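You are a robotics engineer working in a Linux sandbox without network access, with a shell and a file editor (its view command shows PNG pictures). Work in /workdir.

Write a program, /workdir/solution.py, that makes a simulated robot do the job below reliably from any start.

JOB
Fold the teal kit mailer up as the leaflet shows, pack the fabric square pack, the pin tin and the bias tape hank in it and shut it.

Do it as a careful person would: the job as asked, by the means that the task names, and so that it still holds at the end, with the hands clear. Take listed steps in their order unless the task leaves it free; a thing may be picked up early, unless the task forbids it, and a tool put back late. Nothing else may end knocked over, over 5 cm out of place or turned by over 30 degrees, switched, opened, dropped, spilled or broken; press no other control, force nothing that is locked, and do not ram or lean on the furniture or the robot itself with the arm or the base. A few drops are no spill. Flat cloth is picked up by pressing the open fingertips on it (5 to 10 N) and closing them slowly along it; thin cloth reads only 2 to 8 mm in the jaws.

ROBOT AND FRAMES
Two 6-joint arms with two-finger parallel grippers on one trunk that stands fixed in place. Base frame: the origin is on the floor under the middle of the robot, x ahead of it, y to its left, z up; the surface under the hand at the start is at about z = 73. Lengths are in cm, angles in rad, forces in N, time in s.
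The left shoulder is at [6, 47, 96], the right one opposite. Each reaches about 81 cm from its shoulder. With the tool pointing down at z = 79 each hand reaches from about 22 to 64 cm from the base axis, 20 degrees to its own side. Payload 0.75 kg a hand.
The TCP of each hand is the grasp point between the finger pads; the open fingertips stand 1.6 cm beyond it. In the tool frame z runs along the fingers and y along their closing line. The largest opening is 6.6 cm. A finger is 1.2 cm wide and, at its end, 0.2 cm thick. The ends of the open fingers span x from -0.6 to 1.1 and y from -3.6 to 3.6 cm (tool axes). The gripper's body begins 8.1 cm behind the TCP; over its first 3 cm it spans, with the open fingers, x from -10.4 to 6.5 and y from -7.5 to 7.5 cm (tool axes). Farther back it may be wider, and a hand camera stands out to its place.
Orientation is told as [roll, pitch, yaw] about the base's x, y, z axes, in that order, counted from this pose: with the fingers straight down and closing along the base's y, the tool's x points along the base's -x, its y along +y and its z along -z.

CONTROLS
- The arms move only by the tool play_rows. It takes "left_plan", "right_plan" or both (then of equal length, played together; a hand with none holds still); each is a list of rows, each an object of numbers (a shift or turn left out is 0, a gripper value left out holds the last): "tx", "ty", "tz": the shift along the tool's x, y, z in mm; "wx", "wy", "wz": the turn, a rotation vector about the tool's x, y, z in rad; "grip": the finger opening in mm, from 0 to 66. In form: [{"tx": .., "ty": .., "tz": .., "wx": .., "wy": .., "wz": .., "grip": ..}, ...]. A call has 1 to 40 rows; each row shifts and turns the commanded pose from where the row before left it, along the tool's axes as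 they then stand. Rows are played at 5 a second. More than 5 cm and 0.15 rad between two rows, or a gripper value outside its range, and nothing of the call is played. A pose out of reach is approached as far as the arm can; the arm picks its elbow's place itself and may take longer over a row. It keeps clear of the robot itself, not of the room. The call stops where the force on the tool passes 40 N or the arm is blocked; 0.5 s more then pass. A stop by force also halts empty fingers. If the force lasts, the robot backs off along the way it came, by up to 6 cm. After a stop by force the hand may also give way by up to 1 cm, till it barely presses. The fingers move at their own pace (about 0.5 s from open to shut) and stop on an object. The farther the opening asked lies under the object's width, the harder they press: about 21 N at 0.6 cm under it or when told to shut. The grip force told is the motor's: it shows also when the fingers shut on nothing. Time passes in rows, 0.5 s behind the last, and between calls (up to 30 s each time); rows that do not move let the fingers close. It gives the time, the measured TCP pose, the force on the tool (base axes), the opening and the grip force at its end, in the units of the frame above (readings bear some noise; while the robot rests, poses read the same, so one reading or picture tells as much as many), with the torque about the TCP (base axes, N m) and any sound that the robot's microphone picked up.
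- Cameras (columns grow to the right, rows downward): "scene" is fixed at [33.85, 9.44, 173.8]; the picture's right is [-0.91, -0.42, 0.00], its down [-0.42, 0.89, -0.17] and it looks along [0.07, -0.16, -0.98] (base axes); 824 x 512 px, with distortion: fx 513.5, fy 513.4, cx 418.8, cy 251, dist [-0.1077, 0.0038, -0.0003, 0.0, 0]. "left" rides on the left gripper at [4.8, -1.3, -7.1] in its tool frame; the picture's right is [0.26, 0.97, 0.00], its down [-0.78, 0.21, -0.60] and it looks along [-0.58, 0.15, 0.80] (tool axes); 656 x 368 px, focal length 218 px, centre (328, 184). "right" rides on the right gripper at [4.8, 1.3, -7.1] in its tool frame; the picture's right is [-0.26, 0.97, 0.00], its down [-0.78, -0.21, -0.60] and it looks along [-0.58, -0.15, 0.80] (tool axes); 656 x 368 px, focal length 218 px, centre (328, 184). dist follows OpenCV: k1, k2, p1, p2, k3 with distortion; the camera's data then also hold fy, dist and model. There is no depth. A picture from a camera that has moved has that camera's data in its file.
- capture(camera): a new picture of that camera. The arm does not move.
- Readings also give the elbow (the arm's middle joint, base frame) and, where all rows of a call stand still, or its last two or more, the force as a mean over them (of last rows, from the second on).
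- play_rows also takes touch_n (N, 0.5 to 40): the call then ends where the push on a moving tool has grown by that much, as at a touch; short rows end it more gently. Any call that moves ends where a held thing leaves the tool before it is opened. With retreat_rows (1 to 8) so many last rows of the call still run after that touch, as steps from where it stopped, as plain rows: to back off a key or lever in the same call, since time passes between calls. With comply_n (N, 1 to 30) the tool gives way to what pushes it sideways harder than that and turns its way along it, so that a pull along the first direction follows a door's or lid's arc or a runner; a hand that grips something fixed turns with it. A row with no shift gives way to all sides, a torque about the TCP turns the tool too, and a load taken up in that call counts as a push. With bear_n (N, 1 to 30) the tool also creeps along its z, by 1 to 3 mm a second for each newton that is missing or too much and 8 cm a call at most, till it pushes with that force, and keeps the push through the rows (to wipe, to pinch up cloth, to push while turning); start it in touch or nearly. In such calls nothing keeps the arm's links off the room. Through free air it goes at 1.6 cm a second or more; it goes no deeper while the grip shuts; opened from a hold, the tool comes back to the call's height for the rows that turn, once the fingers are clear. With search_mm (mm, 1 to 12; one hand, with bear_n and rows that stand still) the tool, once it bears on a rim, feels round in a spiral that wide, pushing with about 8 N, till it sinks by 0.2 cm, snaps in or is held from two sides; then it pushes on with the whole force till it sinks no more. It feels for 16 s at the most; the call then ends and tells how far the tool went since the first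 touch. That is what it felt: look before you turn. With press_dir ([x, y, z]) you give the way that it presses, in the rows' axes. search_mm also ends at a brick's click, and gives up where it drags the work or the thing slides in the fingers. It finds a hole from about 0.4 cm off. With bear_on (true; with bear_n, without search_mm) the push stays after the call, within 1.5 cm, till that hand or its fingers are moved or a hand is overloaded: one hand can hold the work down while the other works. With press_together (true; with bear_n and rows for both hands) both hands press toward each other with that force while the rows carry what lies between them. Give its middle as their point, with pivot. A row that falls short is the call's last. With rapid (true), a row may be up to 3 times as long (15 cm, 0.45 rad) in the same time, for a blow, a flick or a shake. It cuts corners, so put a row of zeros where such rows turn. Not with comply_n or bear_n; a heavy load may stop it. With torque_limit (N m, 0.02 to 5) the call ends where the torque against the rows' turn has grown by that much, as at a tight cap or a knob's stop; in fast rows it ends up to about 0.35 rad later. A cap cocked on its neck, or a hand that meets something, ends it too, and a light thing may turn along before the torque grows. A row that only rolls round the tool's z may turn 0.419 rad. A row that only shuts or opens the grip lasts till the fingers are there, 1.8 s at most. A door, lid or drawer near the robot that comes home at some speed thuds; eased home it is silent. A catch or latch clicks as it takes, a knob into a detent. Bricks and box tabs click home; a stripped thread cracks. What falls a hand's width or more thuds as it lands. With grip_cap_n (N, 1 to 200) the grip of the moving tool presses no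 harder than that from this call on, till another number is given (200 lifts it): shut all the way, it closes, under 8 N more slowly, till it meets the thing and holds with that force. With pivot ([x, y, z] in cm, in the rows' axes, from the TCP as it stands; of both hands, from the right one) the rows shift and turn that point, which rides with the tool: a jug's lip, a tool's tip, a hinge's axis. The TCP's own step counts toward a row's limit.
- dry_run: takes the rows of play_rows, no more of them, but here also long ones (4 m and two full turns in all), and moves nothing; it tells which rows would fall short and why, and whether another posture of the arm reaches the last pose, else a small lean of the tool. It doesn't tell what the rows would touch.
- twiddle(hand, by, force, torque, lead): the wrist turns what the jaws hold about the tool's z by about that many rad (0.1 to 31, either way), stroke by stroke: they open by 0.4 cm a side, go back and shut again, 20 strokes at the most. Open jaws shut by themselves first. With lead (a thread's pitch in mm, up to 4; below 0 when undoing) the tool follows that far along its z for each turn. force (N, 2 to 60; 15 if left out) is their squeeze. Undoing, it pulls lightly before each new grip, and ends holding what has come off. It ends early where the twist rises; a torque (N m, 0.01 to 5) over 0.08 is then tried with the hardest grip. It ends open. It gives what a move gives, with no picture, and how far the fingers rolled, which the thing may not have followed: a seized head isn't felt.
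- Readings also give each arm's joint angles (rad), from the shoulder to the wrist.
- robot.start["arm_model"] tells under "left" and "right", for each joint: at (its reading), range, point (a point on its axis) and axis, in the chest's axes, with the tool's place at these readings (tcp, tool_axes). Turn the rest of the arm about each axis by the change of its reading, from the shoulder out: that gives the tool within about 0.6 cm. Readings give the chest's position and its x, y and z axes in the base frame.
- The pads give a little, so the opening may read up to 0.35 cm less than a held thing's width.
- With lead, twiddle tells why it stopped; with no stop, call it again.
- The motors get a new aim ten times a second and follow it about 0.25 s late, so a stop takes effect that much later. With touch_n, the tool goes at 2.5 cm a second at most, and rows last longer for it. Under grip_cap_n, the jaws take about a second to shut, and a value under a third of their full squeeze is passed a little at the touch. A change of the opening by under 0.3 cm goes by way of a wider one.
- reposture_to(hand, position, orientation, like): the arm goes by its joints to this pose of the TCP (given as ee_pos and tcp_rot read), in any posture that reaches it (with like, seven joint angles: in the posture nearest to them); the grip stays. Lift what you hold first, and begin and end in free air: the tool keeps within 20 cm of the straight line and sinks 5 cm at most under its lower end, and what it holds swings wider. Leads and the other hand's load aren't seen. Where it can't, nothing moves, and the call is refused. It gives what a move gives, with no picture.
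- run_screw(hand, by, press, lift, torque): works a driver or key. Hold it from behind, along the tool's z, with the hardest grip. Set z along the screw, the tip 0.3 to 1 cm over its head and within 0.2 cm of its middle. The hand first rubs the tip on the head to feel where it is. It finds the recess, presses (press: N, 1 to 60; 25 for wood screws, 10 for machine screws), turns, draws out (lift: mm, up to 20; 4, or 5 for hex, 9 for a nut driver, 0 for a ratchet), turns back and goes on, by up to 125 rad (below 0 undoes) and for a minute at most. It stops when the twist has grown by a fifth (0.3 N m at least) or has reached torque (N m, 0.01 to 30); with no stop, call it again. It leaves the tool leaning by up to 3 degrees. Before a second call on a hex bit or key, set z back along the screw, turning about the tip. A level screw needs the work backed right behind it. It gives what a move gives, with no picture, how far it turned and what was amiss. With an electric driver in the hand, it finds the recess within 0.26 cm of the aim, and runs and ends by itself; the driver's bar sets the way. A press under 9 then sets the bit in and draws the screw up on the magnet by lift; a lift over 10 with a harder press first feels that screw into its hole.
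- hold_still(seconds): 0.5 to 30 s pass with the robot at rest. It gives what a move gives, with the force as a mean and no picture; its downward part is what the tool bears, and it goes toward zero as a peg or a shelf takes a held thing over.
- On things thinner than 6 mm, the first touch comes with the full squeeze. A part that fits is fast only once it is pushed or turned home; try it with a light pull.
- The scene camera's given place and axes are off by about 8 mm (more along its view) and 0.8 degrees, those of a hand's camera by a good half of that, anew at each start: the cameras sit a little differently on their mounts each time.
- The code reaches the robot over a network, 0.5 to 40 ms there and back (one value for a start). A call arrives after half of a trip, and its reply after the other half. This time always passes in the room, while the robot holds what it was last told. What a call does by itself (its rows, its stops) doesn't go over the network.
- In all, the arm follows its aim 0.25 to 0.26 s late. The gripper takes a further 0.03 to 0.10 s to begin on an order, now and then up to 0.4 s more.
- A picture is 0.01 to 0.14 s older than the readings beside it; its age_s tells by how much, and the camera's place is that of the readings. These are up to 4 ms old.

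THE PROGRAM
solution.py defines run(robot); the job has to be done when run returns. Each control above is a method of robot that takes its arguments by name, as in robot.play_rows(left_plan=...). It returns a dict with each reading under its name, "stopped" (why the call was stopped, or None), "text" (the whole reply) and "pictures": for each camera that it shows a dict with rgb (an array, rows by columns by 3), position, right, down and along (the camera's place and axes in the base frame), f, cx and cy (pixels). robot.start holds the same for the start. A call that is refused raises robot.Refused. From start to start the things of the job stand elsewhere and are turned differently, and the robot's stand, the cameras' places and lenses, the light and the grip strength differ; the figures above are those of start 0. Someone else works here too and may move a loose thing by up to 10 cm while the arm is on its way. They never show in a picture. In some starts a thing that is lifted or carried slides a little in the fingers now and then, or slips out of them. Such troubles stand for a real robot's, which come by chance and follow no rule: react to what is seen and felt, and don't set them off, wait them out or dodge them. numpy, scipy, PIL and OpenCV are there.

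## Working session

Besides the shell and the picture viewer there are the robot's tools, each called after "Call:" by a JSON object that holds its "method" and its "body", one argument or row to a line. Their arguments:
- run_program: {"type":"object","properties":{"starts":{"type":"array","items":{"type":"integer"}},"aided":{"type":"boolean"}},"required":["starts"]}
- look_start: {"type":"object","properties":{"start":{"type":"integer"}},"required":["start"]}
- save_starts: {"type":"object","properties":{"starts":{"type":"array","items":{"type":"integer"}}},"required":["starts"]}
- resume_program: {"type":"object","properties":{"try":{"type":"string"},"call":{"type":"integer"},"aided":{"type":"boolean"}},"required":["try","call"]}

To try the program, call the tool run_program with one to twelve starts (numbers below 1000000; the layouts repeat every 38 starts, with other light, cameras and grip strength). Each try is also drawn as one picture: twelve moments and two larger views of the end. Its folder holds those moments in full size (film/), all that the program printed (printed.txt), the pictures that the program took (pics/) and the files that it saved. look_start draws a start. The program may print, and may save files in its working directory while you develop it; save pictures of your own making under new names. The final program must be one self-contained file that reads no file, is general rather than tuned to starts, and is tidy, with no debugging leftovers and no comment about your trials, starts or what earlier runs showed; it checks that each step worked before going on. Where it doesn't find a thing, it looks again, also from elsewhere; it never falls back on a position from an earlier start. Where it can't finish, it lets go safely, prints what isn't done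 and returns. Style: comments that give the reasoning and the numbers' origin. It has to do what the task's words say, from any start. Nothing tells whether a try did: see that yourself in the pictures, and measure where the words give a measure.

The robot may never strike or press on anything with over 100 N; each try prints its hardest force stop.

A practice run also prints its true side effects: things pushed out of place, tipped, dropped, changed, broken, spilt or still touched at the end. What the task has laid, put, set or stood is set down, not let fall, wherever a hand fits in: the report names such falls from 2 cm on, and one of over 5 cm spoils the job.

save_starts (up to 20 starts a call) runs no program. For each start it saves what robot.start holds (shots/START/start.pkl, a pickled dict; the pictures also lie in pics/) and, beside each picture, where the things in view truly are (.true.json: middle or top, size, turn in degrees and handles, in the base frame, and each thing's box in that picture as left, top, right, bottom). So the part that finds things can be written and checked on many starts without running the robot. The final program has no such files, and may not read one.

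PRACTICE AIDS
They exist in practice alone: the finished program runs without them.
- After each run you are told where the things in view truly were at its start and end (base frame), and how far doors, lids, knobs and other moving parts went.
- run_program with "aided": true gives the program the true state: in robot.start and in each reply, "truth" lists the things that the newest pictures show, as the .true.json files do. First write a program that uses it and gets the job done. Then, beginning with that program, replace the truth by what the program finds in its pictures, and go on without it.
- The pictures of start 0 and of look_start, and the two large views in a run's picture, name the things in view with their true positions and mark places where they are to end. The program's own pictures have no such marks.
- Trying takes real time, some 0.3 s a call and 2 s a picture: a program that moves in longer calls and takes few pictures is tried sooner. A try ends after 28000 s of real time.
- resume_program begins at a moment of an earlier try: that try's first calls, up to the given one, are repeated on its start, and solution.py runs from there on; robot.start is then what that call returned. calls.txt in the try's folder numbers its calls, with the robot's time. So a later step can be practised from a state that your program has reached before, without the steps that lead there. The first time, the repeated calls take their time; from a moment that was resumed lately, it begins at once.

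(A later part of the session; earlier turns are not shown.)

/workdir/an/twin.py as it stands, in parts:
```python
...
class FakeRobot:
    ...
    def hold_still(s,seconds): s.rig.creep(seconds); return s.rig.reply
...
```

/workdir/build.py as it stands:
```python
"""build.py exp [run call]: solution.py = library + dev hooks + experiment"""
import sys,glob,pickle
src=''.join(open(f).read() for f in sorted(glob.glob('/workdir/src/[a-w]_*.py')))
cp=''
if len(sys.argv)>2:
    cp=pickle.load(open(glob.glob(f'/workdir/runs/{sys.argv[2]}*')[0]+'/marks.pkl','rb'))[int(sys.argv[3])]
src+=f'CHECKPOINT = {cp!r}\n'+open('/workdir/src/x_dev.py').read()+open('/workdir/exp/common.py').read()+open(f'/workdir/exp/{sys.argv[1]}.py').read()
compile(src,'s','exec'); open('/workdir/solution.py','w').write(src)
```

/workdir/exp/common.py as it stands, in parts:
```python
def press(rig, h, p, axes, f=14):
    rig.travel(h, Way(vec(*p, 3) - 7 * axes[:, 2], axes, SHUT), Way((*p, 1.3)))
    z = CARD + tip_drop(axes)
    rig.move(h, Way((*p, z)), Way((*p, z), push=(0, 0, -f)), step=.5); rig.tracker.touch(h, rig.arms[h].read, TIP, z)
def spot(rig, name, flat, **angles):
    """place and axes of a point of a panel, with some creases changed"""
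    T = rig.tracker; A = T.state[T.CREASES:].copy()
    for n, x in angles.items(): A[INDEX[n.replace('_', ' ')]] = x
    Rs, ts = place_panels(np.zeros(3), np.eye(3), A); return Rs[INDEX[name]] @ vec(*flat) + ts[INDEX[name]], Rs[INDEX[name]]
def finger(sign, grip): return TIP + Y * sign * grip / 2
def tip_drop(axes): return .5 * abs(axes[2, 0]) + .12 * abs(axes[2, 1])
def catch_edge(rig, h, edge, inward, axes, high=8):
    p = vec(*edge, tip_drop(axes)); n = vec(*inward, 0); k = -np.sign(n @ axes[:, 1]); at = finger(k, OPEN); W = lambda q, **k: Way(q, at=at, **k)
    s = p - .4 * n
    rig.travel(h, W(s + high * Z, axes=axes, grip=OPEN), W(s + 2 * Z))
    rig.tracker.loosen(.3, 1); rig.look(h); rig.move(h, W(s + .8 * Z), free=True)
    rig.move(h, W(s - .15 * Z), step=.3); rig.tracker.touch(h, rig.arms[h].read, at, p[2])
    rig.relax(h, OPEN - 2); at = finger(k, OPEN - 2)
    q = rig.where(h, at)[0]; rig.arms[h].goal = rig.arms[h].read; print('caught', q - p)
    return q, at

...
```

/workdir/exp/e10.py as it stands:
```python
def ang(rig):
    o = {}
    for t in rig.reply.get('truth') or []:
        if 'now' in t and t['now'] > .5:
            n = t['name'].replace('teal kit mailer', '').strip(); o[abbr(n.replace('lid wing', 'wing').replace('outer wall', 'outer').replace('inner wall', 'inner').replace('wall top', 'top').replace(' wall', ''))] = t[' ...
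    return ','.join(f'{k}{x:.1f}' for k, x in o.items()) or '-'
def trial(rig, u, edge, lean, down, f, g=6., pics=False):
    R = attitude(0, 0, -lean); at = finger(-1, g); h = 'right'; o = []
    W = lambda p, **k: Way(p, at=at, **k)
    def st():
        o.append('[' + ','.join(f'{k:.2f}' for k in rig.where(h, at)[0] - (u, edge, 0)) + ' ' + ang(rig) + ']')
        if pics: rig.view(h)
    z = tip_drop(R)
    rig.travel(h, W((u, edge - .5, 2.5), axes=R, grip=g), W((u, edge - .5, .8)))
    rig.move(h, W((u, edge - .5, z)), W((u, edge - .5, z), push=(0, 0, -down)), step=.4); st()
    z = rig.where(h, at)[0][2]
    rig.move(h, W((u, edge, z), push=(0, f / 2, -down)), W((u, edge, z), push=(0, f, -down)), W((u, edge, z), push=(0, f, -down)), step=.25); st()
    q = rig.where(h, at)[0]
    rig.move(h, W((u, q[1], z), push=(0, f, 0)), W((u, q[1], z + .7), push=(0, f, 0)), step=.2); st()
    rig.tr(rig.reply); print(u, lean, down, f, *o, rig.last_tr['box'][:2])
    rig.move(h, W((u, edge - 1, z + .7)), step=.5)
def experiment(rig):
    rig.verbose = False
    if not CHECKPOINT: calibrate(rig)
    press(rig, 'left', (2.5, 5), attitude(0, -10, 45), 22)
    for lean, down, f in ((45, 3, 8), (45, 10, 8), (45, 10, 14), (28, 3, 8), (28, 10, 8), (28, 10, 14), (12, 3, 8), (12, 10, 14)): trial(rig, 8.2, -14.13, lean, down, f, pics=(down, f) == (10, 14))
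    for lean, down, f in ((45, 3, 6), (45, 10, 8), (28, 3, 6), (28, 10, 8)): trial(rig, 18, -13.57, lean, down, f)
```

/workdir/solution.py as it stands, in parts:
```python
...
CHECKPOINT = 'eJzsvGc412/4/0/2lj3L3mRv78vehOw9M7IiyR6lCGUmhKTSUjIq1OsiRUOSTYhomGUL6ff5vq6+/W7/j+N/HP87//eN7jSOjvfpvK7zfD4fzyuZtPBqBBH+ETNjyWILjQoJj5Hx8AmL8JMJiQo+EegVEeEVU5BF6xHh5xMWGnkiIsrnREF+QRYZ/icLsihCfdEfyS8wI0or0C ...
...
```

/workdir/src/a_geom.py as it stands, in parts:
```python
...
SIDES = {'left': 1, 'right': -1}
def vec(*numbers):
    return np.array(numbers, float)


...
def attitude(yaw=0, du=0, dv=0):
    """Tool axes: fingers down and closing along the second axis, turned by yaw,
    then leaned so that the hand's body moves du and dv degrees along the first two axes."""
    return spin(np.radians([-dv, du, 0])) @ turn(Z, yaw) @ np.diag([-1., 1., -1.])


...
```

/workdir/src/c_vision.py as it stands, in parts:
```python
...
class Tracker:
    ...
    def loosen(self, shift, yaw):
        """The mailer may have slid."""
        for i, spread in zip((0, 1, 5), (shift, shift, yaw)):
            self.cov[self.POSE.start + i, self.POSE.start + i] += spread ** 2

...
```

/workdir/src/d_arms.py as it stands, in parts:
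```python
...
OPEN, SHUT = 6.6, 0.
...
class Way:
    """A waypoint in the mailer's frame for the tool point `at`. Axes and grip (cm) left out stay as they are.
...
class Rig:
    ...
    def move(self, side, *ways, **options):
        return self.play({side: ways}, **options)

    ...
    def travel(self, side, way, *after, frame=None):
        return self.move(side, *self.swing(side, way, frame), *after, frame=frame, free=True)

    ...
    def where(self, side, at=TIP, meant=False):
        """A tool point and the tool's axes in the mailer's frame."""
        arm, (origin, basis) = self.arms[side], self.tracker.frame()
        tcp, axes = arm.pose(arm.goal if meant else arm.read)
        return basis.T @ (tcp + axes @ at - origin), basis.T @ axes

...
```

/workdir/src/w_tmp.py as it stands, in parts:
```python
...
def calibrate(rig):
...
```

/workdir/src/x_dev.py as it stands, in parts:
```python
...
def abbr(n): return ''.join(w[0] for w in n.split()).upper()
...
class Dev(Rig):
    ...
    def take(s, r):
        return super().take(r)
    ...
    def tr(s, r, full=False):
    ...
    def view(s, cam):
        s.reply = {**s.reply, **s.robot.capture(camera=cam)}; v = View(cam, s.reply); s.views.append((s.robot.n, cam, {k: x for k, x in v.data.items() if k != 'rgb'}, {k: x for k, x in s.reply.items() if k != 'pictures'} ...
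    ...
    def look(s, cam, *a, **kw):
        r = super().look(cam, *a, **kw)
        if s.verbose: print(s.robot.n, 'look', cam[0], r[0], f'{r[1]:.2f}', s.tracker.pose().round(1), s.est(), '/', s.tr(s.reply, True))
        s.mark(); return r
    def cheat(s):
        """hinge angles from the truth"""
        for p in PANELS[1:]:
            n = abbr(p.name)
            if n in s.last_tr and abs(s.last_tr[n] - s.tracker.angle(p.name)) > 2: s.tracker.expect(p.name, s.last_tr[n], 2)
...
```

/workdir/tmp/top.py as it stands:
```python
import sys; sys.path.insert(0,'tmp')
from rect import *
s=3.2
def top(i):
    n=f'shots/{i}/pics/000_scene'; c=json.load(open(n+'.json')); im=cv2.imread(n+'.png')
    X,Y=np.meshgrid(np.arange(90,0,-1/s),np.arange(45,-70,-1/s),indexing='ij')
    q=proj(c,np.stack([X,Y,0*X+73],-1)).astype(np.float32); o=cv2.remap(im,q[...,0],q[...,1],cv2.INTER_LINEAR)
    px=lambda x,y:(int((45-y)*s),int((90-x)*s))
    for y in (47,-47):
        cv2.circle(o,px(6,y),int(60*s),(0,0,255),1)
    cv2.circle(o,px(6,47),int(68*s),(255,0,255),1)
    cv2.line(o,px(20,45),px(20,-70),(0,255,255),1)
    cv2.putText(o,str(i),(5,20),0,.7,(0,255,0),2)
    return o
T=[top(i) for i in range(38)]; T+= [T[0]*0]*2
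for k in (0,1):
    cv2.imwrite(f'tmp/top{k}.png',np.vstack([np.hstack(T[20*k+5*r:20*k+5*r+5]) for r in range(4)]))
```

View /workdir/tmp/a.png

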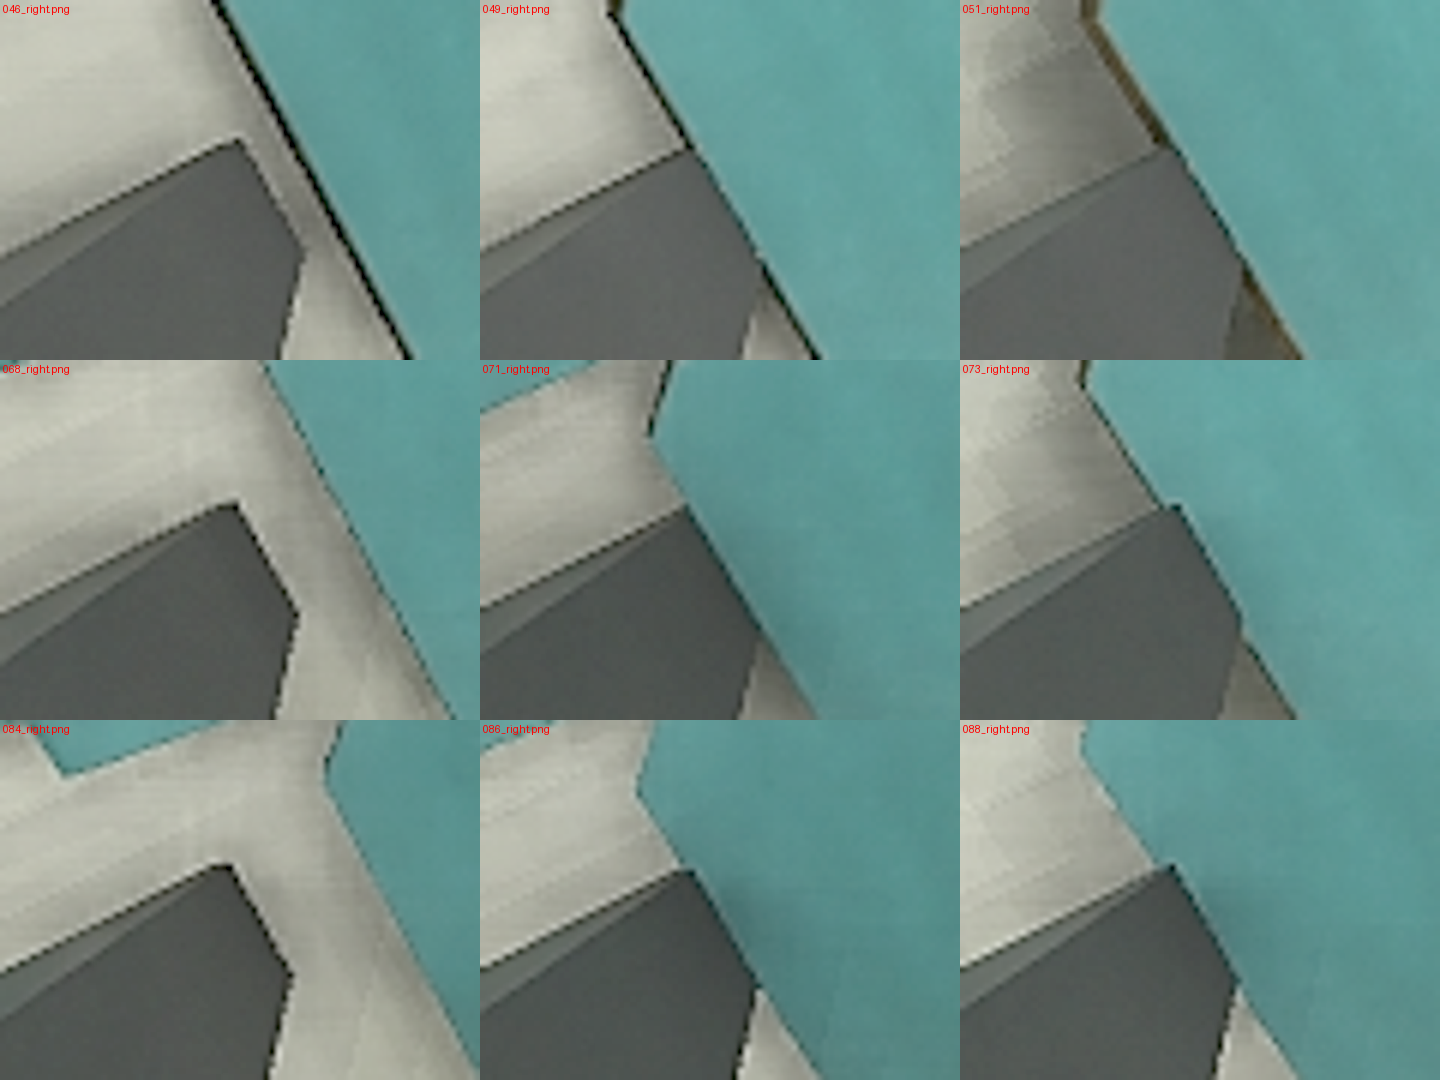

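```bash
cd /workdir; python - <<'E'
s=open('exp/common.py').read()
s=s[:s.index('def catch_edge')]
s+='''
def ang(rig):
    o = {}
    for t in rig.reply.get('truth') or []:
        if 'now' in t and t['now'] > .5:
            n = t['name'].replace('teal kit mailer', '').strip(); o[abbr(n.replace('lid wing', 'wing').replace('outer wall', 'outer').replace('inner wall', 'inner').replace('wall top', 'top').replace(' wall', ''))] = t['now']
    return ','.join(f'{k}{x:.1f}' for k, x in o.items()) or '-'
def butt(rig, h, edge, axes, f=11, down=5, g=6.2):
    s = SIDES[h]; n = -s * Y; at = finger(s, g); e = vec(*edge, tip_drop(axes)); W = lambda q, **k: Way(q, at=at, **k)
    p = e - .5 * n
    rig.travel(h, W(p + 2.5 * Z, axes=axes, grip=g), W(p + .7 * Z))
    rig.move(h, W(p), W(p, push=-down * Z), step=.4)
    e[2] = rig.where(h, at)[0][2]
    rig.move(h, W(e, push=f / 2 * n - down * Z), W(e, push=f * n - down * Z), W(e, push=f * n - down * Z), step=.25)
    return at, rig.where(h, at)[0]
def wall_up(rig, h, wall, peak=58):
    s = SIDES[h]; k = 1 if wall == 'back' else -1; ear = f'{h} {wall} ear'; u = k * 9.
    at, q = butt(rig, h, (u, s * 14.13), attitude(0, 0, s * 57)); W = lambda q, **k: Way(q, at=at, **k)
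    ways = []
    for a in range(0, 33, 4):
        p, Q = spot(rig, ear, (u, q[1], q[2]), **{ear: a}); ways.append(W(p, push=Q @ vec(0, -s * 9, 0)))
    rig.move(h, *ways)
    rig.move(h, W(p + (0, s * 1.5, 0)), W((u, s * 15, .4)), step=1)
    rig.move(h, W((u, s * 11, .4)), step=.7)
    rig.move(h, W((k * 10.2, s * 7.8, .5)), step=.5)
    arc = lambda A: [W(spot(rig, wall, (k * 10.2, s * 7.8, -.1), **{wall: a})[0]) for a in A]
    rig.move(h, *arc(range(10, 31, 7)))
    rig.move(h, *arc(range(37, peak + 1, 7)))
    return arc, W
'''
open('exp/common.py','w').write(s)
E
cat > exp/e11.py <<'E'
def experiment(rig):
    h = 'right'; rig.verbose = False
    if not CHECKPOINT: calibrate(rig)
    press(rig, 'left', (1, 5), attitude(0, -10, 45), 22); rig.verbose = True
    for wall in ('back', 'front'):
        arc, W = wall_up(rig, h, wall)
        for hold in (0, 1, 4):
            for k in range(hold): rig.take(rig.robot.hold_still(seconds=30))
            a = ang(rig); rig.verbose = False
            rig.move(h, *arc(range(51, 8, -7))); print(hold, a, '->', ang(rig))
            if hold < 4: rig.move(h, *arc(range(16, 59, 7)))
            if wall == 'front': break
        rig.verbose = True
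        p = rig.where(h, W((0, 0, 0)).at)[0]; rig.move(h, W((p[0], -16, .6)), W((p[0], -18, 4)), step=1.5); rig.cheat(); rig.look('scene')
E
python build.py e11 033 20
```

```text
(no output)
```

Call:
{"method": "resume_program", "body": {
  "try": "033_start12",
  "call": 20,
  "aided": true
}}

```text
start 12: the program ran to its end; ended at 254 s after 36 calls; force stops 0; side effects: kit box is still touched; picture: runs/039_start12/film.png
truly, at the start (base frame, cm): teal kit mailer middle [38.2, -12.3, 73.1], turned -102.0 degrees; fabric square pack middle [55.6, 26.0, 74.2], turned 121.0 degrees; teal kit mailer inside top [38.6, -12.4, 73.3], turned -102.0 degrees; pin tin middle [48.5, 22.8, 74.2], turned 112.0 degrees; bias tape hank middle [42.2, 18.7, 74.2], turned 120.0 degrees; teal kit mailer front wall middle [29.6, -10.5, 73.1], turned to 0.0 degrees (shut 90.0, open 0.0); notions tray middle [49.0, 22.6, 73.6], turned 117.0 degrees; teal kit mailer left front ear middle [32.1, 0.7, 73.1], turned to -0.0 degrees (shut 90.0, open 0.0); teal kit mailer left outer wall middle [40.8, -0.1, 73.1], turned to -0.0 degrees (shut 90.0, open 0.0); teal kit mailer right front ear middle [27.3, -21.7, 73.1], turned to -0.0 degrees (shut 90.0, open 0.0); teal kit mailer left inner wall middle [42.3, 6.6, 73.1], turned to 0.0 degrees (shut 90.0, open 0.0); teal kit mailer back wall middle [46.8, -14.2, 73.1], turned to -0.0 degrees (shut 90.0, open 0.0); teal kit mailer right outer wall middle [35.5, -24.6, 73.1], turned to -0.0 degrees (shut 90.0, open 0.0); teal kit mailer left wall top middle [41.6, 3.3, 73.1], turned to 0.0 degrees (shut 90.0, open 0.0); teal kit mailer left back ear middle [49.1, -2.9, 73.1], turned to 0.0 degrees (shut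 90.0, open 0.0); teal kit mailer right wall top middle [34.8, -28.0, 73.1], turned to 0.0 degrees (shut 90.0, open 0.0)
truly, at the end (base frame, cm): teal kit mailer middle [38.3, -12.2, 73.1], turned -102.0 degrees; fabric square pack middle [55.6, 26.0, 74.2], turned 121.0 degrees; teal kit mailer inside top [38.7, -12.3, 73.3], turned -102.0 degrees; pin tin middle [48.5, 22.8, 74.2], turned 112.0 degrees; bias tape hank middle [42.2, 18.7, 74.2], turned 120.0 degrees; teal kit mailer left outer wall middle [40.8, 0.0, 73.2], turned to 0.7 degrees (shut 90.0, open 0.0); teal kit mailer right front ear middle [28.0, -21.8, 74.9], turned to 15.5 degrees (shut 90.0, open 0.0); teal kit mailer left back ear middle [49.1, -2.7, 73.2], turned to 1.4 degrees (shut 90.0, open 0.0); teal kit mailer back wall middle [47.0, -14.0, 73.1], turned to 0.0 degrees (shut 90.0, open 0.0); teal kit mailer left wall top middle [41.5, 3.4, 73.2], turned to -0.0 degrees (shut 90.0, open 0.0); teal kit mailer right wall top middle [35.1, -27.9, 73.2], turned to -0.1 degrees (shut 90.0, open 0.0); teal kit mailer left front ear middle [32.4, 0.7, 74.3], turned to 0.0 degrees (shut 90.0, open 0.0); teal kit mailer right inner wall middle [34.4, -31.3, 73.2], turned to -0.1 degrees (shut 90.0, open 0.0); teal kit mailer front wall middle [30.0, -10.5, 74.3], turned to 22.6 degrees (shut 90.0, open 0.0); teal kit mailer right outer wall middle [35.8, -24.5, 73.2], turned to 0.1 degrees (shut 90.0, open 0.0); teal kit mailer left inner wall middle [42.2, 6.8, 73.3], turned to -0.0 degrees (shut 90.0, open 0.0)
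truly, parts that move: teal kit mailer front wall turns from 90 (shut) to 0 (open) degrees: 0 at the start, 0 to 51 on the way, 22.6 at the end; teal kit mailer left front ear turns from 90 (shut) to 0 (open) degrees: -0 at the start, -0 to -0 on the way, 0 at the end; teal kit mailer left outer wall turns from 90 (shut) to 0 (open) degrees: -0 at the start, -0 to 2.4 on the way, 0.7 at the end; teal kit mailer right front ear turns from 90 (shut) to 0 (open) degrees: -0 at the start, -0 to 34.4 on the way, 15.5 at the end; teal kit mailer left inner wall turns from 90 (shut) to 0 (open) degrees: 0 at the start, 0 to 0 on the way, -0 at the end; teal kit mailer back wall turns from 90 (shut) to 0 (open) degrees: -0 at the start, -0 to 0.1 on the way, 0 at the end; teal kit mailer right outer wall turns from 90 (shut) to 0 (open) degrees: -0 at the start, -0 to 0.3 on the way, 0.1 at the end; teal kit mailer left wall top turns from 90 (shut) to 0 (open) degrees: 0 at the start, 0 to 0 on the way, -0 at the end
23 r 9.0,-14.5,1.2 e 0.0,0.1,0.4 F -6,-3,6 g6.20 |38.2 -12.3 0.0 y-12 t0| 
24 r 9.0,-14.6,0.2 e 0.0,0.0,0.1 F 2,-2,11 g6.05 
25 r 9.1,-14.2,0.4 e 0.1,-0.0,0.1 F -4,-8,-0 g6.25 
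26 r 8.4,-12.8,2.8 e -0.6,0.4,-0.2 F 6,1,-7 g6.19 
27 r 9.1,-14.7,0.6 e 0.1,0.3,0.2 F -6,-1,6 g6.19 
28 r 9.6,-11.4,0.6 e 0.6,-0.4,0.2 F -6,-4,5 g6.16 
29 r 10.2,-7.7,0.6 e 0.0,0.1,0.1 F -7,-5,5 g6.20 
30 r 10.0,-7.6,1.8 e 0.0,0.2,-0.0 F 6,3,-7 g6.19 
31 r 8.3,-7.6,3.9 e 0.0,0.2,0.0 F 7,3,-8 g6.19 
0 - -> -
1 - -> -
4 - -> -
42 r 10.0,-17.7,4.1 e -0.2,0.3,0.1 F 7,2,-7 g6.19 
43 look s 298 1.00 [ 38.  -12.  -11.9]  / |38.3 -12.3 0.0 y-11 t0| 
44 r -9.2,-14.4,0.9 e -0.2,0.2,0.1 F -2,-2,6 g6.19 
45 r -9.1,-14.5,0.2 e -0.1,0.1,0.1 F -2,-4,10 g5.98 
46 r -9.0,-14.4,0.3 e -0.0,-0.2,0.1 F -7,-22,9 g6.20 
47 r -9.1,-13.8,2.8 e -0.1,-0.3,-0.3 F 3,-6,-7 g6.23 RFE=30 
48 r -8.7,-14.9,0.5 e 0.3,0.1,0.1 F -2,-3,7 g6.21 RFE=8 
49 r -8.8,-11.0,0.3 e 0.2,0.0,-0.1 F -3,-5,-8 g6.18 RFE=21 
50 r -9.5,-8.6,0.3 e 0.7,-0.8,-0.2 F -1,-15,1 g6.27 RFE=29 F=8 
51 r -9.6,-8.5,0.9 e 0.3,-0.7,-0.9 F 4,0,-21 g6.35 RFE=31 F=14 
52 r -8.9,-8.6,2.7 e -0.7,-0.8,-1.2 F -7,-5,-17 g6.36 |38.2 -12.2 0.3 y-12 t2| RFE=34 LO=2 F=38 LBE=2 
0 RFE34.4,LO2.4,F38.0,LBE1.8 -> RFE31.7,LO0.9,F17.8,LBE1.4
55 r -8.7,-17.8,3.8 e 0.2,0.2,-0.2 F 2,3,-9 g6.20 |38.3 -12.2 0.0 y-12 t0| LO=1 RFE=16 F=23 
56 look s 296 1.00 [ 38.  -12.  -11.9] F=21 RFE=16 / |38.3 -12.2 0.0 y-12 t0| RFE=16 F=23
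```

```bash
cd /workdir; ls runs/039*/ runs/039*/film; tail -22 runs/039*/calls.txt | cut -c1-200
```

```text
runs/039_start12/:
calls.txt
film
film.png
marks.pkl
pics
printed.txt
solution.py
views.pkl

runs/039_start12/film:
00_41s.png
01_48s.png
02_60s.png
03_65s.png
04_71s.png
05_102s.png
06_167s.png
07_197s.png
08_228s.png
09_232s.png
10_254s.png
11_254s.png
35 103.8 s play_rows
36 105.7 s play_rows
37 136.2 s hold_still
38 166.7 s hold_still
39 197.2 s hold_still
40 227.7 s hold_still
41 229.7 s play_rows
42 232.0 s play_rows
43 232.0 s capture
44 234.7 s play_rows
45 236.0 s play_rows
46 237.6 s play_rows
47 240.1 s play_rows
48 241.8 s play_rows
49 243.6 s play_rows
50 245.5 s play_rows
51 246.6 s play_rows
52 247.9 s play_rows
53 249.8 s play_rows
54 251.8 s play_rows
55 254.1 s play_rows
56 254.1 s capture
```

View /workdir/runs/039_start12/film.png

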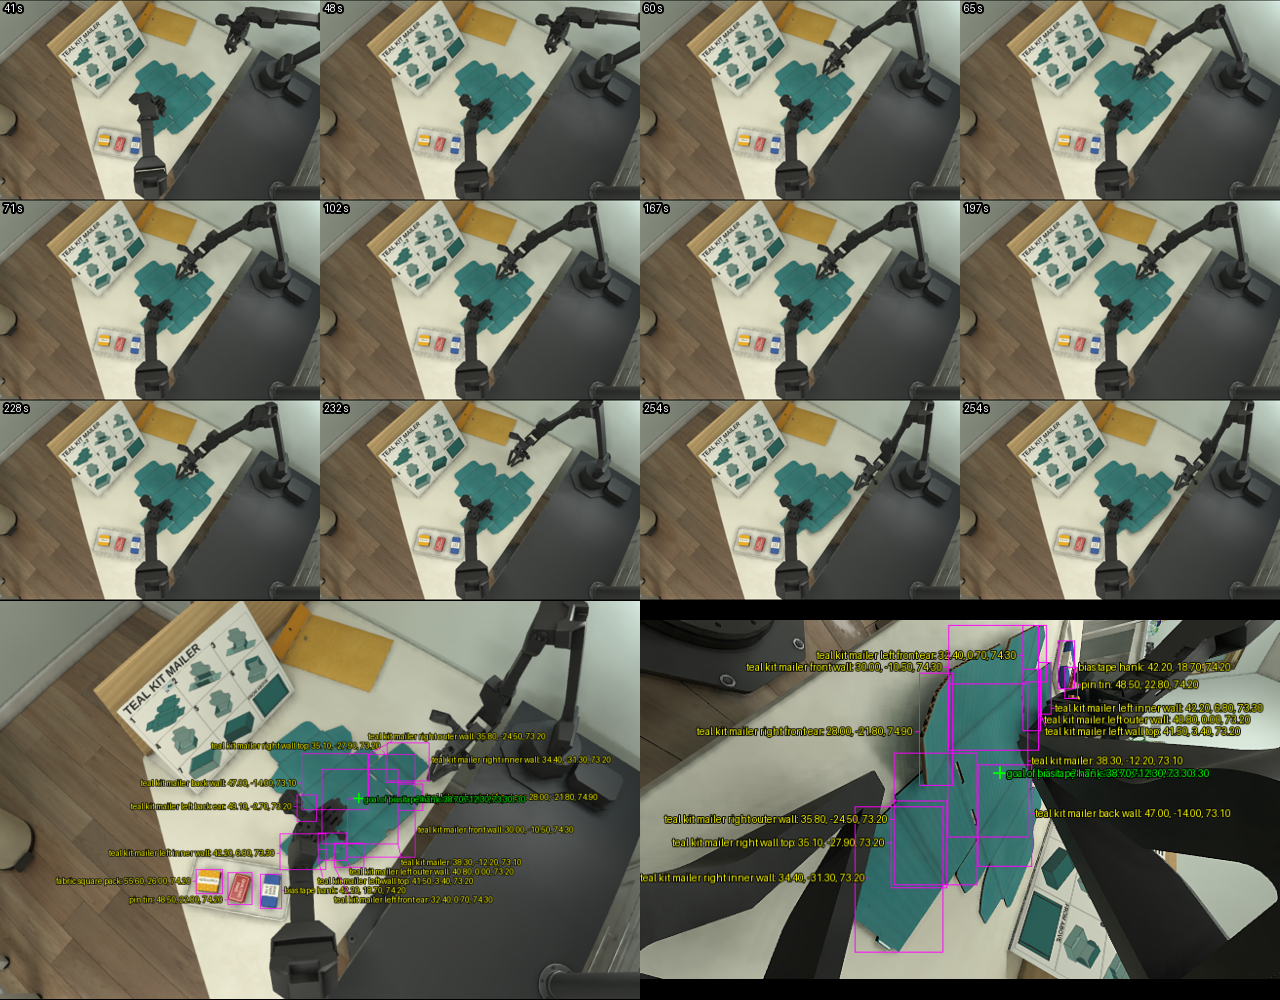

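```bash
cd /workdir; python - <<'E'
s=open('exp/common.py').read()
s=s[:s.index('def butt')]
s+='''
def truth_angle(rig, name):
    rig.tr(rig.reply); 
    for t in rig.reply.get('truth') or []:
        if 'now' in t and t['name'].replace('teal kit mailer', '').strip().replace('lid wing', 'wing').replace('outer wall', 'outer').replace('inner wall', 'inner').replace('wall top', 'top').replace(' wall', '') == name: return t['now']
    return -1
def butt(rig, h, edge, n, axes, f=10, g=6.2):
    at = finger(-np.sign(n @ axes[:, 1]), g); e = vec(*edge, tip_drop(axes) + .1); W = lambda q, **k: Way(q, at=at, **k)
    p = e - .45 * n
    rig.travel(h, W(p + 2.5 * Z, axes=axes, grip=g), W(p + .7 * Z))
    rig.move(h, W(p), W(p, push=-7 * Z), step=.4)
    e[2] = rig.where(h, at)[0][2]
    rig.move(h, W(e, push=8 * n - 8 * Z), W(e, push=(8 + f) * n - 10 * Z), W(e, push=(8 + f) * n - 10 * Z), step=.25)
    return at, rig.where(h, at)[0]
def wall_up(rig, h, wall, peak=58, lean=52):
    s = SIDES[h]; k = 1 if wall == 'back' else -1; ear = f'{h} {wall} ear'; u = k * 9.
    for attempt in range(4):
        at, q = butt(rig, h, (u, s * 14.13), -s * Y, attitude(0, 0, s * lean)); W = lambda q, **k: Way(q, at=at, **k)
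        ways = []
        for a in range(0, 33, 4):
            p, Q = spot(rig, ear, (u, q[1], q[2]), **{ear: a}); ways.append(W(p, push=Q @ vec(0, -s * 9, 0)))
        rig.move(h, *ways); got = truth_angle(rig, ear)
        rig.move(h, W(p + (0, s * 2, 0)), W((u, s * 15.3, 1.5)), step=1)
        if got > 20: break
        rig.tracker.loosen(.3, 1); rig.look(h)
    rig.move(h, W((u, s * 15, .4)), W((u, s * 11, .4)), step=.7)
    rig.move(h, W((k * 10.2, s * 7.8, .5)), step=.5)
    arc = lambda A: [W(spot(rig, wall, (k * 10.2, s * 7.8, -.1), **{wall: a})[0]) for a in A]
    rig.move(h, *arc(range(10, 31, 7)))
    rig.move(h, *arc(range(37, peak + 1, 7)))
    return arc, W
'''
open('exp/common.py','w').write(s)
s=open('exp/e11.py').read().replace("('back', 'front')","('back',)")
open('exp/e11.py','w').write(s)
E
python build.py e11 033 20
```

```text
(no output)
```

Call:
{"method": "resume_program", "body": {
  "try": "033_start12",
  "call": 20,
  "aided": true
}}

```text
start 12: the program ran to its end; ended at 242 s after 29 calls; force stops 0; side effects: kit box is still touched; picture: runs/040_start12/film.png
truly, at the start (base frame, cm): teal kit mailer middle [38.2, -12.3, 73.1], turned -102.0 degrees; fabric square pack middle [55.6, 26.0, 74.2], turned 121.0 degrees; teal kit mailer inside top [38.6, -12.4, 73.3], turned -102.0 degrees; pin tin middle [48.5, 22.8, 74.2], turned 112.0 degrees; bias tape hank middle [42.2, 18.7, 74.2], turned 120.0 degrees; teal kit mailer front wall middle [29.6, -10.5, 73.1], turned to 0.0 degrees (shut 90.0, open 0.0); notions tray middle [49.0, 22.6, 73.6], turned 117.0 degrees; teal kit mailer left front ear middle [32.1, 0.7, 73.1], turned to -0.0 degrees (shut 90.0, open 0.0); teal kit mailer left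 outer wall middle [40.8, -0.1, 73.1], turned to -0.0 degrees (shut 90.0, open 0.0); teal kit mailer right front ear middle [27.3, -21.7, 73.1], turned to -0.0 degrees (shut 90.0, open 0.0); teal kit mailer left inner wall middle [42.3, 6.6, 73.1], turned to 0.0 degrees (shut 90.0, open 0.0); teal kit mailer back wall middle [46.8, -14.2, 73.1], turned to -0.0 degrees (shut 90.0, open 0.0); teal kit mailer right outer wall middle [35.5, -24.6, 73.1], turned to -0.0 degrees (shut 90.0, open 0.0); teal kit mailer left wall top middle [41.6, 3.3, 73.1], turned to 0.0 degrees (shut 90.0, open 0.0); teal kit mailer left back ear middle [49.1, -2.9, 73.1], turned to 0.0 degrees (shut 90.0, open 0.0); teal kit mailer right wall top middle [34.8, -28.0, 73.1], turned to 0.0 degrees (shut 90.0, open 0.0)
truly, at the end (base frame, cm): teal kit mailer middle [38.0, -12.3, 73.1], turned -103.0 degrees; fabric square pack middle [55.6, 26.0, 74.2], turned 121.0 degrees; teal kit mailer inside top [38.4, -12.4, 73.3], turned -103.0 degrees; pin tin middle [48.5, 22.8, 74.2], turned 112.0 degrees; bias tape hank middle [42.2, 18.7, 74.2], turned 120.0 degrees; teal kit mailer left outer wall middle [40.8, -0.1, 73.2], turned to 0.1 degrees (shut 90.0, open 0.0); teal kit mailer right lid wing middle [51.3, -26.2, 78.7], turned to -0.0 degrees (shut 90.0, open 0.0); teal kit mailer right back ear middle [43.2, -25.2, 75.2], turned to 15.8 degrees (shut 90.0, open 0.0); teal kit mailer left back ear middle [48.7, -3.0, 74.6], turned to 0.0 degrees (shut 90.0, open 0.0); teal kit mailer back wall middle [46.2, -14.2, 74.6], turned to 27.9 degrees (shut 90.0, open 0.0); teal kit mailer left wall top middle [41.6, 3.3, 73.2], turned to -0.0 degrees (shut 90.0, open 0.0); teal kit mailer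 left front ear middle [32.2, 0.8, 73.2], turned to 0.0 degrees (shut 90.0, open 0.0); teal kit mailer front wall middle [29.5, -10.3, 73.2], turned to 0.0 degrees (shut 90.0, open 0.0); teal kit mailer left inner wall middle [42.4, 6.6, 73.2], turned to -0.0 degrees (shut 90.0, open 0.0); teal kit mailer right wall top middle [34.4, -27.9, 73.2], turned to -0.0 degrees (shut 90.0, open 0.0); teal kit mailer right inner wall middle [33.6, -31.2, 73.2], turned to -0.0 degrees (shut 90.0, open 0.0)
truly, parts that move: teal kit mailer front wall turns from 90 (shut) to 0 (open) degrees: 0 at the start, 0 to 0 on the way, 0 at the end; teal kit mailer left front ear turns from 90 (shut) to 0 (open) degrees: -0 at the start, -0 to -0 on the way, 0 at the end; teal kit mailer left outer wall turns from 90 (shut) to 0 (open) degrees: -0 at the start, -0 to 0.1 on the way, 0.1 at the end; teal kit mailer right front ear turns from 90 (shut) to 0 (open) degrees: -0 at the start, -0 to -0 on the way, -0 at the end; teal kit mailer left inner wall turns from 90 (shut) to 0 (open) degrees: 0 at the start, 0 to 0 on the way, -0 at the end; teal kit mailer back wall turns from 90 (shut) to 0 (open) degrees: -0 at the start, -0 to 59 on the way, 27.9 at the end; teal kit mailer right outer wall turns from 90 (shut) to 0 (open) degrees: -0 at the start, -0 to 0.2 on the way, 0 at the end; teal kit mailer left wall top turns from 90 (shut) to 0 (open) degrees: 0 at the start, 0 to 0 on the way, -0 at the end
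23 r 9.1,-14.5,1.4 e 0.1,0.0,0.5 F -6,-3,6 g6.20 |38.2 -12.3 0.0 y-12 t0| 
24 r 8.9,-14.6,0.3 e -0.1,-0.0,0.1 F -0,-1,13 g6.05 
25 r 9.1,-14.2,0.3 e 0.1,-0.0,0.0 F -7,-15,15 g6.15 
26 r 8.2,-12.9,2.7 e -0.8,0.4,-0.3 F 1,0,-7 g6.20 RBE=3 
27 r 9.1,-15.1,1.6 e 0.1,0.2,0.1 F -7,-1,5 g6.20 
28 look r 149 0.99 [ 38.1 -12.  -11.5]  / |38.2 -12.3 0.0 y-12 t0| RBE=3 
29 r 8.9,-14.3,1.0 e -0.1,0.3,0.1 F -6,-3,5 g6.20 
30 r 8.8,-14.5,0.2 e -0.2,0.1,0.0 F -2,1,13 g5.99 
31 r 9.0,-13.9,0.3 e -0.0,0.2,0.0 F -5,-10,12 g6.16 RBE=6 
32 r 8.5,-12.9,2.3 e -0.5,0.2,-0.6 F 6,1,-8 g6.23 RBE=31 
33 r 9.1,-15.3,1.6 e 0.1,-0.0,0.1 F -4,-2,5 g6.19 RBE=10 
34 r 9.1,-11.2,0.4 e 0.1,-0.2,-0.0 F -6,-4,3 g6.21 RBE=22 
35 r 10.7,-9.0,0.3 e 0.5,-1.2,-0.2 F -11,-15,11 g6.21 RBE=32 B=4 
36 r 10.5,-8.9,1.1 e 0.6,-1.1,-0.7 F 11,2,-14 g6.27 RBE=34 B=13 
37 r 9.1,-9.0,3.1 e 0.8,-1.2,-0.8 F 12,-0,-15 g6.33 RBE=32 B=46 
0 RBE32.5,B46.0 -> RBE29.2,B14.4
1 RBE29.4,B55.8 -> RBE20.4,B25.1
4 RBE27.3,B59.0 -> RBE20.1,B26.5
48 r 11.0,-18.0,3.8 e -0.1,0.0,-0.2 F 7,3,-7 g6.22 |38.0 -12.3 0.0 y-13 t0| RBE=16 B=28 
49 look s 299 1.00 [ 38.3 -12.  -12. ] B=29 RBE=16 / |38.0 -12.3 0.0 y-13 t0| RBE=16 B=28
```

```bash
cd /workdir; cat > exp/e12.py <<'E'
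def experiment(rig):
    h = 'right'
    def arc(angles, r=6.):
        return [Way(spot(rig, 'back', (5.65 + r, -6.5, -.4), back=a)[0], attitude(0, np.interp(a, (25, 70, 100, 130), (0, 22, 22, 5)), np.interp(a, (70, 130), (-47, -30)))) for a in angles]
    p = arc([24], 7.6)[0].point
    rig.travel(h, Way((p[0], -16, 4), attitude(0, 0, -47), SHUT), Way((p[0], -13, 1.2)))
    rig.move(h, Way((p[0], -8, 1.2)), Way((p[0], -6.5, 2)), step=.7)
    rig.move(h, *arc((28, 34), 7), step=1)
    for a in ((42, 50), (60, 70), (80, 90), (80, 70, 60), (50, 40, 30), (40, 50), (60, 70), (80, 90), (100, 110), (120,)):
        rig.move(h, *arc(a, 6.3), step=1)
    rig.view('scene')
    rig.move(h, *arc(range(110, 40, -10), 6.3), step=1); rig.cheat(); rig.look('scene')
E
python build.py e12 040 49
```

```text
(no output)
```

Call:
{"method": "resume_program", "body": {
  "try": "040_start12",
  "call": 49,
  "aided": true
}}

```text
start 12: the program ran to its end; ended at 264 s after 16 calls; force stops 0; side effects: kit box is still touched; picture: runs/041_start12/film.png
truly, at the start (base frame, cm): teal kit mailer middle [38.2, -12.3, 73.1], turned -102.0 degrees; fabric square pack middle [55.6, 26.0, 74.2], turned 121.0 degrees; teal kit mailer inside top [38.6, -12.4, 73.3], turned -102.0 degrees; pin tin middle [48.5, 22.8, 74.2], turned 112.0 degrees; bias tape hank middle [42.2, 18.7, 74.2], turned 120.0 degrees; teal kit mailer front wall middle [29.6, -10.5, 73.1], turned to 0.0 degrees (shut 90.0, open 0.0); notions tray middle [49.0, 22.6, 73.6], turned 117.0 degrees; teal kit mailer left front ear middle [32.1, 0.7, 73.1], turned to -0.0 degrees (shut 90.0, open 0.0); teal kit mailer left outer wall middle [40.8, -0.1, 73.1], turned to -0.0 degrees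 (shut 90.0, open 0.0); teal kit mailer right front ear middle [27.3, -21.7, 73.1], turned to -0.0 degrees (shut 90.0, open 0.0); teal kit mailer left inner wall middle [42.3, 6.6, 73.1], turned to 0.0 degrees (shut 90.0, open 0.0); teal kit mailer back wall middle [46.8, -14.2, 73.1], turned to -0.0 degrees (shut 90.0, open 0.0); teal kit mailer right outer wall middle [35.5, -24.6, 73.1], turned to -0.0 degrees (shut 90.0, open 0.0); teal kit mailer left wall top middle [41.6, 3.3, 73.1], turned to 0.0 degrees (shut 90.0, open 0.0); teal kit mailer left back ear middle [49.1, -2.9, 73.1], turned to 0.0 degrees (shut 90.0, open 0.0); teal kit mailer right wall top middle [34.8, -28.0, 73.1], turned to 0.0 degrees (shut 90.0, open 0.0)
truly, at the end (base frame, cm): teal kit mailer middle [39.4, -12.3, 73.1], turned -93.0 degrees; fabric square pack middle [55.6, 26.0, 74.2], turned 121.0 degrees; teal kit mailer inside top [39.8, -12.3, 73.3], turned -93.0 degrees; pin tin middle [48.5, 22.8, 74.2], turned 112.0 degrees; bias tape hank middle [42.2, 18.7, 74.2], turned 120.0 degrees; teal kit mailer right back ear middle [46.5, -23.6, 75.8], turned to 39.4 degrees (shut 90.0, open 0.0); teal kit mailer left outer wall middle [40.1, 0.2, 73.2], turned to 0.2 degrees (shut 90.0, open 0.0); teal kit mailer right lid wing middle [55.3, -23.7, 77.7], turned to -1.0 degrees (shut 90.0, open 0.0); teal kit mailer left back ear middle [48.4, -1.3, 74.3], turned to 0.0 degrees (shut 90.0, open 0.0); teal kit mailer back wall middle [47.9, -12.8, 74.4], turned to 23.2 degrees (shut 90.0, open 0.0); teal kit mailer left wall top middle [40.3, 3.7, 73.2], turned to -0.1 degrees (shut 90.0, open 0.0); teal kit mailer right outer wall middle [38.7, -24.8, 73.2], turned to 0.2 degrees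 (shut 90.0, open 0.0); teal kit mailer left front ear middle [31.4, -0.3, 73.2], turned to 0.1 degrees (shut 90.0, open 0.0); teal kit mailer right wall top middle [38.5, -28.3, 73.2], turned to -0.2 degrees (shut 90.0, open 0.0); teal kit mailer front wall middle [30.6, -11.8, 73.2], turned to 0.2 degrees (shut 90.0, open 0.0); teal kit mailer lid middle [55.9, -13.2, 77.7], turned to -1.1 degrees (shut 90.0, open 0.0)
truly, parts that move: teal kit mailer front wall turns from 90 (shut) to 0 (open) degrees: 0 at the start, 0 to 0.2 on the way, 0.2 at the end; teal kit mailer left front ear turns from 90 (shut) to 0 (open) degrees: -0 at the start, -0 to 0.1 on the way, 0.1 at the end; teal kit mailer left outer wall turns from 90 (shut) to 0 (open) degrees: -0 at the start, -0 to 0.3 on the way, 0.2 at the end; teal kit mailer right front ear turns from 90 (shut) to 0 (open) degrees: -0 at the start, -0 to -0 on the way, -0 at the end; teal kit mailer left inner wall turns from 90 (shut) to 0 (open) degrees: 0 at the start, 0 to 0 on the way, -0 at the end; teal kit mailer back wall turns from 90 (shut) to 0 (open) degrees: -0 at the start, -0 to 58.8 on the way, 23.2 at the end; teal kit mailer right outer wall turns from 90 (shut) to 0 (open) degrees: -0 at the start, -0 to 0.2 on the way, 0.2 at the end; teal kit mailer left wall top turns from 90 (shut) to 0 (open) degrees: 0 at the start, -0.1 to 0 on the way, -0.1 at the end
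50 r 13.0,-12.9,1.1 e 0.2,0.1,-0.1 F -6,-2,6 g0.02 |38.0 -12.3 0.0 y-13 t0| RBE=16 B=27 
51 r 14.1,-8.2,1.5 e 1.2,-1.7,-0.5 F 1,-8,-7 g0.02 |39.3 -12.3 0.0 y-4 t0| RBE=20 RW=4 B=30 
52 r 12.7,-7.9,3.1 e 1.0,-1.4,-0.5 F -2,-6,-9 g0.02 RBE=37 RW=-2 B=42 
53 r 11.2,-7.8,4.2 e 1.1,-1.3,-0.4 F -8,-9,0 g0.02 RBE=55 RW=-8 B=53 
54 r 9.1,-7.2,5.8 e 0.7,-0.7,-0.0 F -7,-5,4 g0.02 RBE=100 RW=-1 B=35 
55 r 6.1,-6.6,6.4 e -0.1,-0.1,-0.1 F 9,4,-6 g0.02 RBE=52 B=28 
56 r 9.2,-6.5,5.4 e -0.1,-0.0,0.1 F 10,4,-6 g0.02 
57 r 11.4,-6.5,3.1 e -0.0,0.0,0.3 F 5,1,-1 g0.02 RBE=30 B=23 
58 r 10.3,-6.6,4.9 e 0.1,-0.1,0.3 F -8,-4,3 g0.02 RBE=39 
59 r 8.3,-6.5,6.0 e -0.0,-0.0,0.1 F -10,-4,5 g0.02 
60 r 6.1,-6.5,6.5 e -0.1,0.0,0.1 F 9,5,-6 g0.02 
61 r 3.9,-6.3,6.4 e -0.1,0.2,0.1 F 8,5,-5 g0.02 
62 r 2.9,-6.4,5.9 e -0.1,0.1,0.0 F 7,4,-6 g0.02 
64 r 10.1,-6.6,4.5 e -0.1,-0.1,-0.1 F 9,4,-7 g0.02 
65 look s 26 0.33 [ 38.3 -12.  -12. ] B=23 RBE=39 / |39.4 -12.3 0.0 y-3 t0| RBE=39 B=23
```

```bash
cd /workdir/an; cat top.py lib.py; python lay.py | cut -c1-120; python top.py 1 30 37 2 31 26 15 7 0 13 33 24
```

```text
from lib import *
def rect(v,T,z=73.3,s=3.6):
    xs=np.arange(90,10,-1/s); ys=np.arange(42,-68,-1/s); G=np.dstack([*np.meshgrid(xs,ys,indexing='ij'),np.full((len(xs),len(ys)),z)])
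    px=v.pixels(T.camera(v)[:2],G)[0].astype(np.float32); im=cv2.remap(v.data['rgb'],px[...,0],px[...,1],cv2.INTER_LINEAR)[...,::-1].copy()
    for x in range(20,90,10):
        for y in range(-60,41,10): cv2.circle(im,(int((42-y)*s),int((90-x)*s)),1,(0,0,255) if y else (255,0,0),-1)
    return im
if __name__=='__main__':
    ims=[]
    for i in map(int,sys.argv[1:]):
        st=pickle.load(open(f'../shots/{i}/start.pkl','rb')); im=rect(View('scene',st),Tracker()); cv2.putText(im,str(i),(3,18),0,.6,(0,255,255),2); ims.append(im)
    cv2.imwrite('../tmp/a.png',np.vstack([np.hstack(ims[k:k+4]) for k in range(0,len(ims),4)]))
import sys,pickle,time,glob,json
for f in sorted(glob.glob('/workdir/src/[a-w]_*.py')): exec(compile(open(f).read(),f,'exec'))
np.set_printoptions(precision=2,suppress=True,linewidth=170)
def joints(h,p,R,at=TIP): return np.degrees(inverse(h,vec(*p)-R@at,R))
 0 (37.0, -14.0, -15.0) tray [ 49.  18. -89.] | flat -12 | flap -6 | up -6 
 1 (29.2, -19.2, -5.0) tray [42.  9.  1.] | flat None | flap -21 | up -21 
 2 (31.8, -23.8, -16.0) tray [41. 13. -4.] | flat -23 | flap -17 | up -17 
 3 (29.4, -20.9, 15.0) tray [ 39.  17. 103.] | flat -15 | flap -9 | up -9 
 4 (29.0, -16.6, -16.0) tray [47.  8. 58.] | flat -19 | flap -19 | up -12 
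 5 (31.8, -16.3, -13.0) tray [  52.   11. -109.] | flat -14 | flap -11 | up -8 
 6 (26.8, -5.5, -4.0) tray [ 43.  24. 172.] | flat None | flap -6 | up -6 
 7 (38.2, -17.0, -15.0) tray [  54.   14. -164.] | flat -15 | flap -15 | up 0 
 8 (32.2, -17.1, 10.0) tray [ 50.  11. -96.] | flat -17 | flap -11 | up -11 
 9 (26.6, -24.0, 17.0) tray [  46.    7. -143.] | flat -22 | flap -22 | up -9 
10 (26.9, -12.0, -5.0) tray [ 36.  23. -31.] | flat -14 | flap -8 | up -8 
11 (28.8, -15.6, 13.0) tray [ 48.  12. -86.] | flat -19 | flap -13 | up -13 
12 (38.2, -12.3, -12.0) tray [ 49.  23. 117.] | flat -7 | flap -4 | up -1 
13 (31.9, -18.2, -6.0) tray [  48.   15. -152.] | flat -14 | flap -14 | up 1 
14 (38.6, -18.4, 1.0) tray [ 57.  10. 106.] | flat -14 | flap -14 | up 1 
15 (39.4, -20.1, 5.0) tray [  54.   11. -169.] | flat -17 | flap -17 | up 1 
16 (33.5, -4.7, 3.0) tray [54. 17. 87.] | flat -4 | flap -4 | up 0 
17 (33.5, -10.6, -16.0) tray [52. 26. 38.] | flat -2 | flap -2 | up 0 
18 (32.2, -9.1, -2.0) tray [  52.   23. -103.] | flat -4 | flap 1 | up 1 
19 (28.0, -14.3, -6.0) tray [  48.   10. -116.] | flat -16 | flap -15 | up -10 
20 (27.7, -15.2, -10.0) tray [ 41.  20. -96.] | flat -9 | flap -3 | up -3 
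21 (26.5, -5.3, 12.0) tray [47. 23. 43.] | flat -6 | flap -6 | up 1 
22 (31.7, -7.5, -20.0) tray [52. 20. 76.] | flat -2 | flap -2 | up 0 
23 (27.0, -15.4, 2.0) tray [49. 18. 43.] | flat -10 | flap -10 | up 1 
24 (31.9, -24.2, 18.0) tray [  39.   13. -133.] | flat -17 | flap -15 | up -11 
25 (32.8, -15.3, 13.0) tray [41. 15. 89.] | flat -14 | flap -8 | up -8 
26 (29.1, -23.5, -23.0) tray [ 39.  10. 101.] | flat -22 | flap -16 | up -16 
27 (29.3, -9.2, -2.0) tray [37. 23. 98.] | flat -8 | flap -2 | up -2 
28 (29.2, -15.3, 28.0) tray [  47.   22. -130.] | flat -6 | flap -6 | up 1 
29 (33.6, -18.4, -5.0) tray [41. 18. 11.] | flat -19 | flap -13 | up -13 
30 (32.0, -27.4, -22.0) tray [ 45.   2. -95.] | flat -26 | flap -20 | up -20 
31 (38.9, -23.2, 1.0) tray [ 43.  10. 105.] | flat -23 | flap -17 | up -17 
32 (26.8, -14.7, 17.0) tray [ 37.  17. 177.] | flat None | flap -13 | up -13 
33 (32.3, -17.3, -1.0) tray [ 49.  11. -97.] | flat -17 | flap -11 | up -11 
34 (36.7, -13.9, -3.0) tray [39. 24. 21.] | flat -14 | flap -8 | up -8 
35 (33.0, -15.5, 30.0) tray [ 40.  18. -87.] | flat -12 | flap -6 | up -6 
36 (32.3, -18.3, 12.0) tray [50. 12. -9.] | flat -15 | flap -15 | up 1 
37 (27.7, -20.2, 13.0) tray [ 36.  14. -35.] | flat None | flap -18 | up -18 
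```

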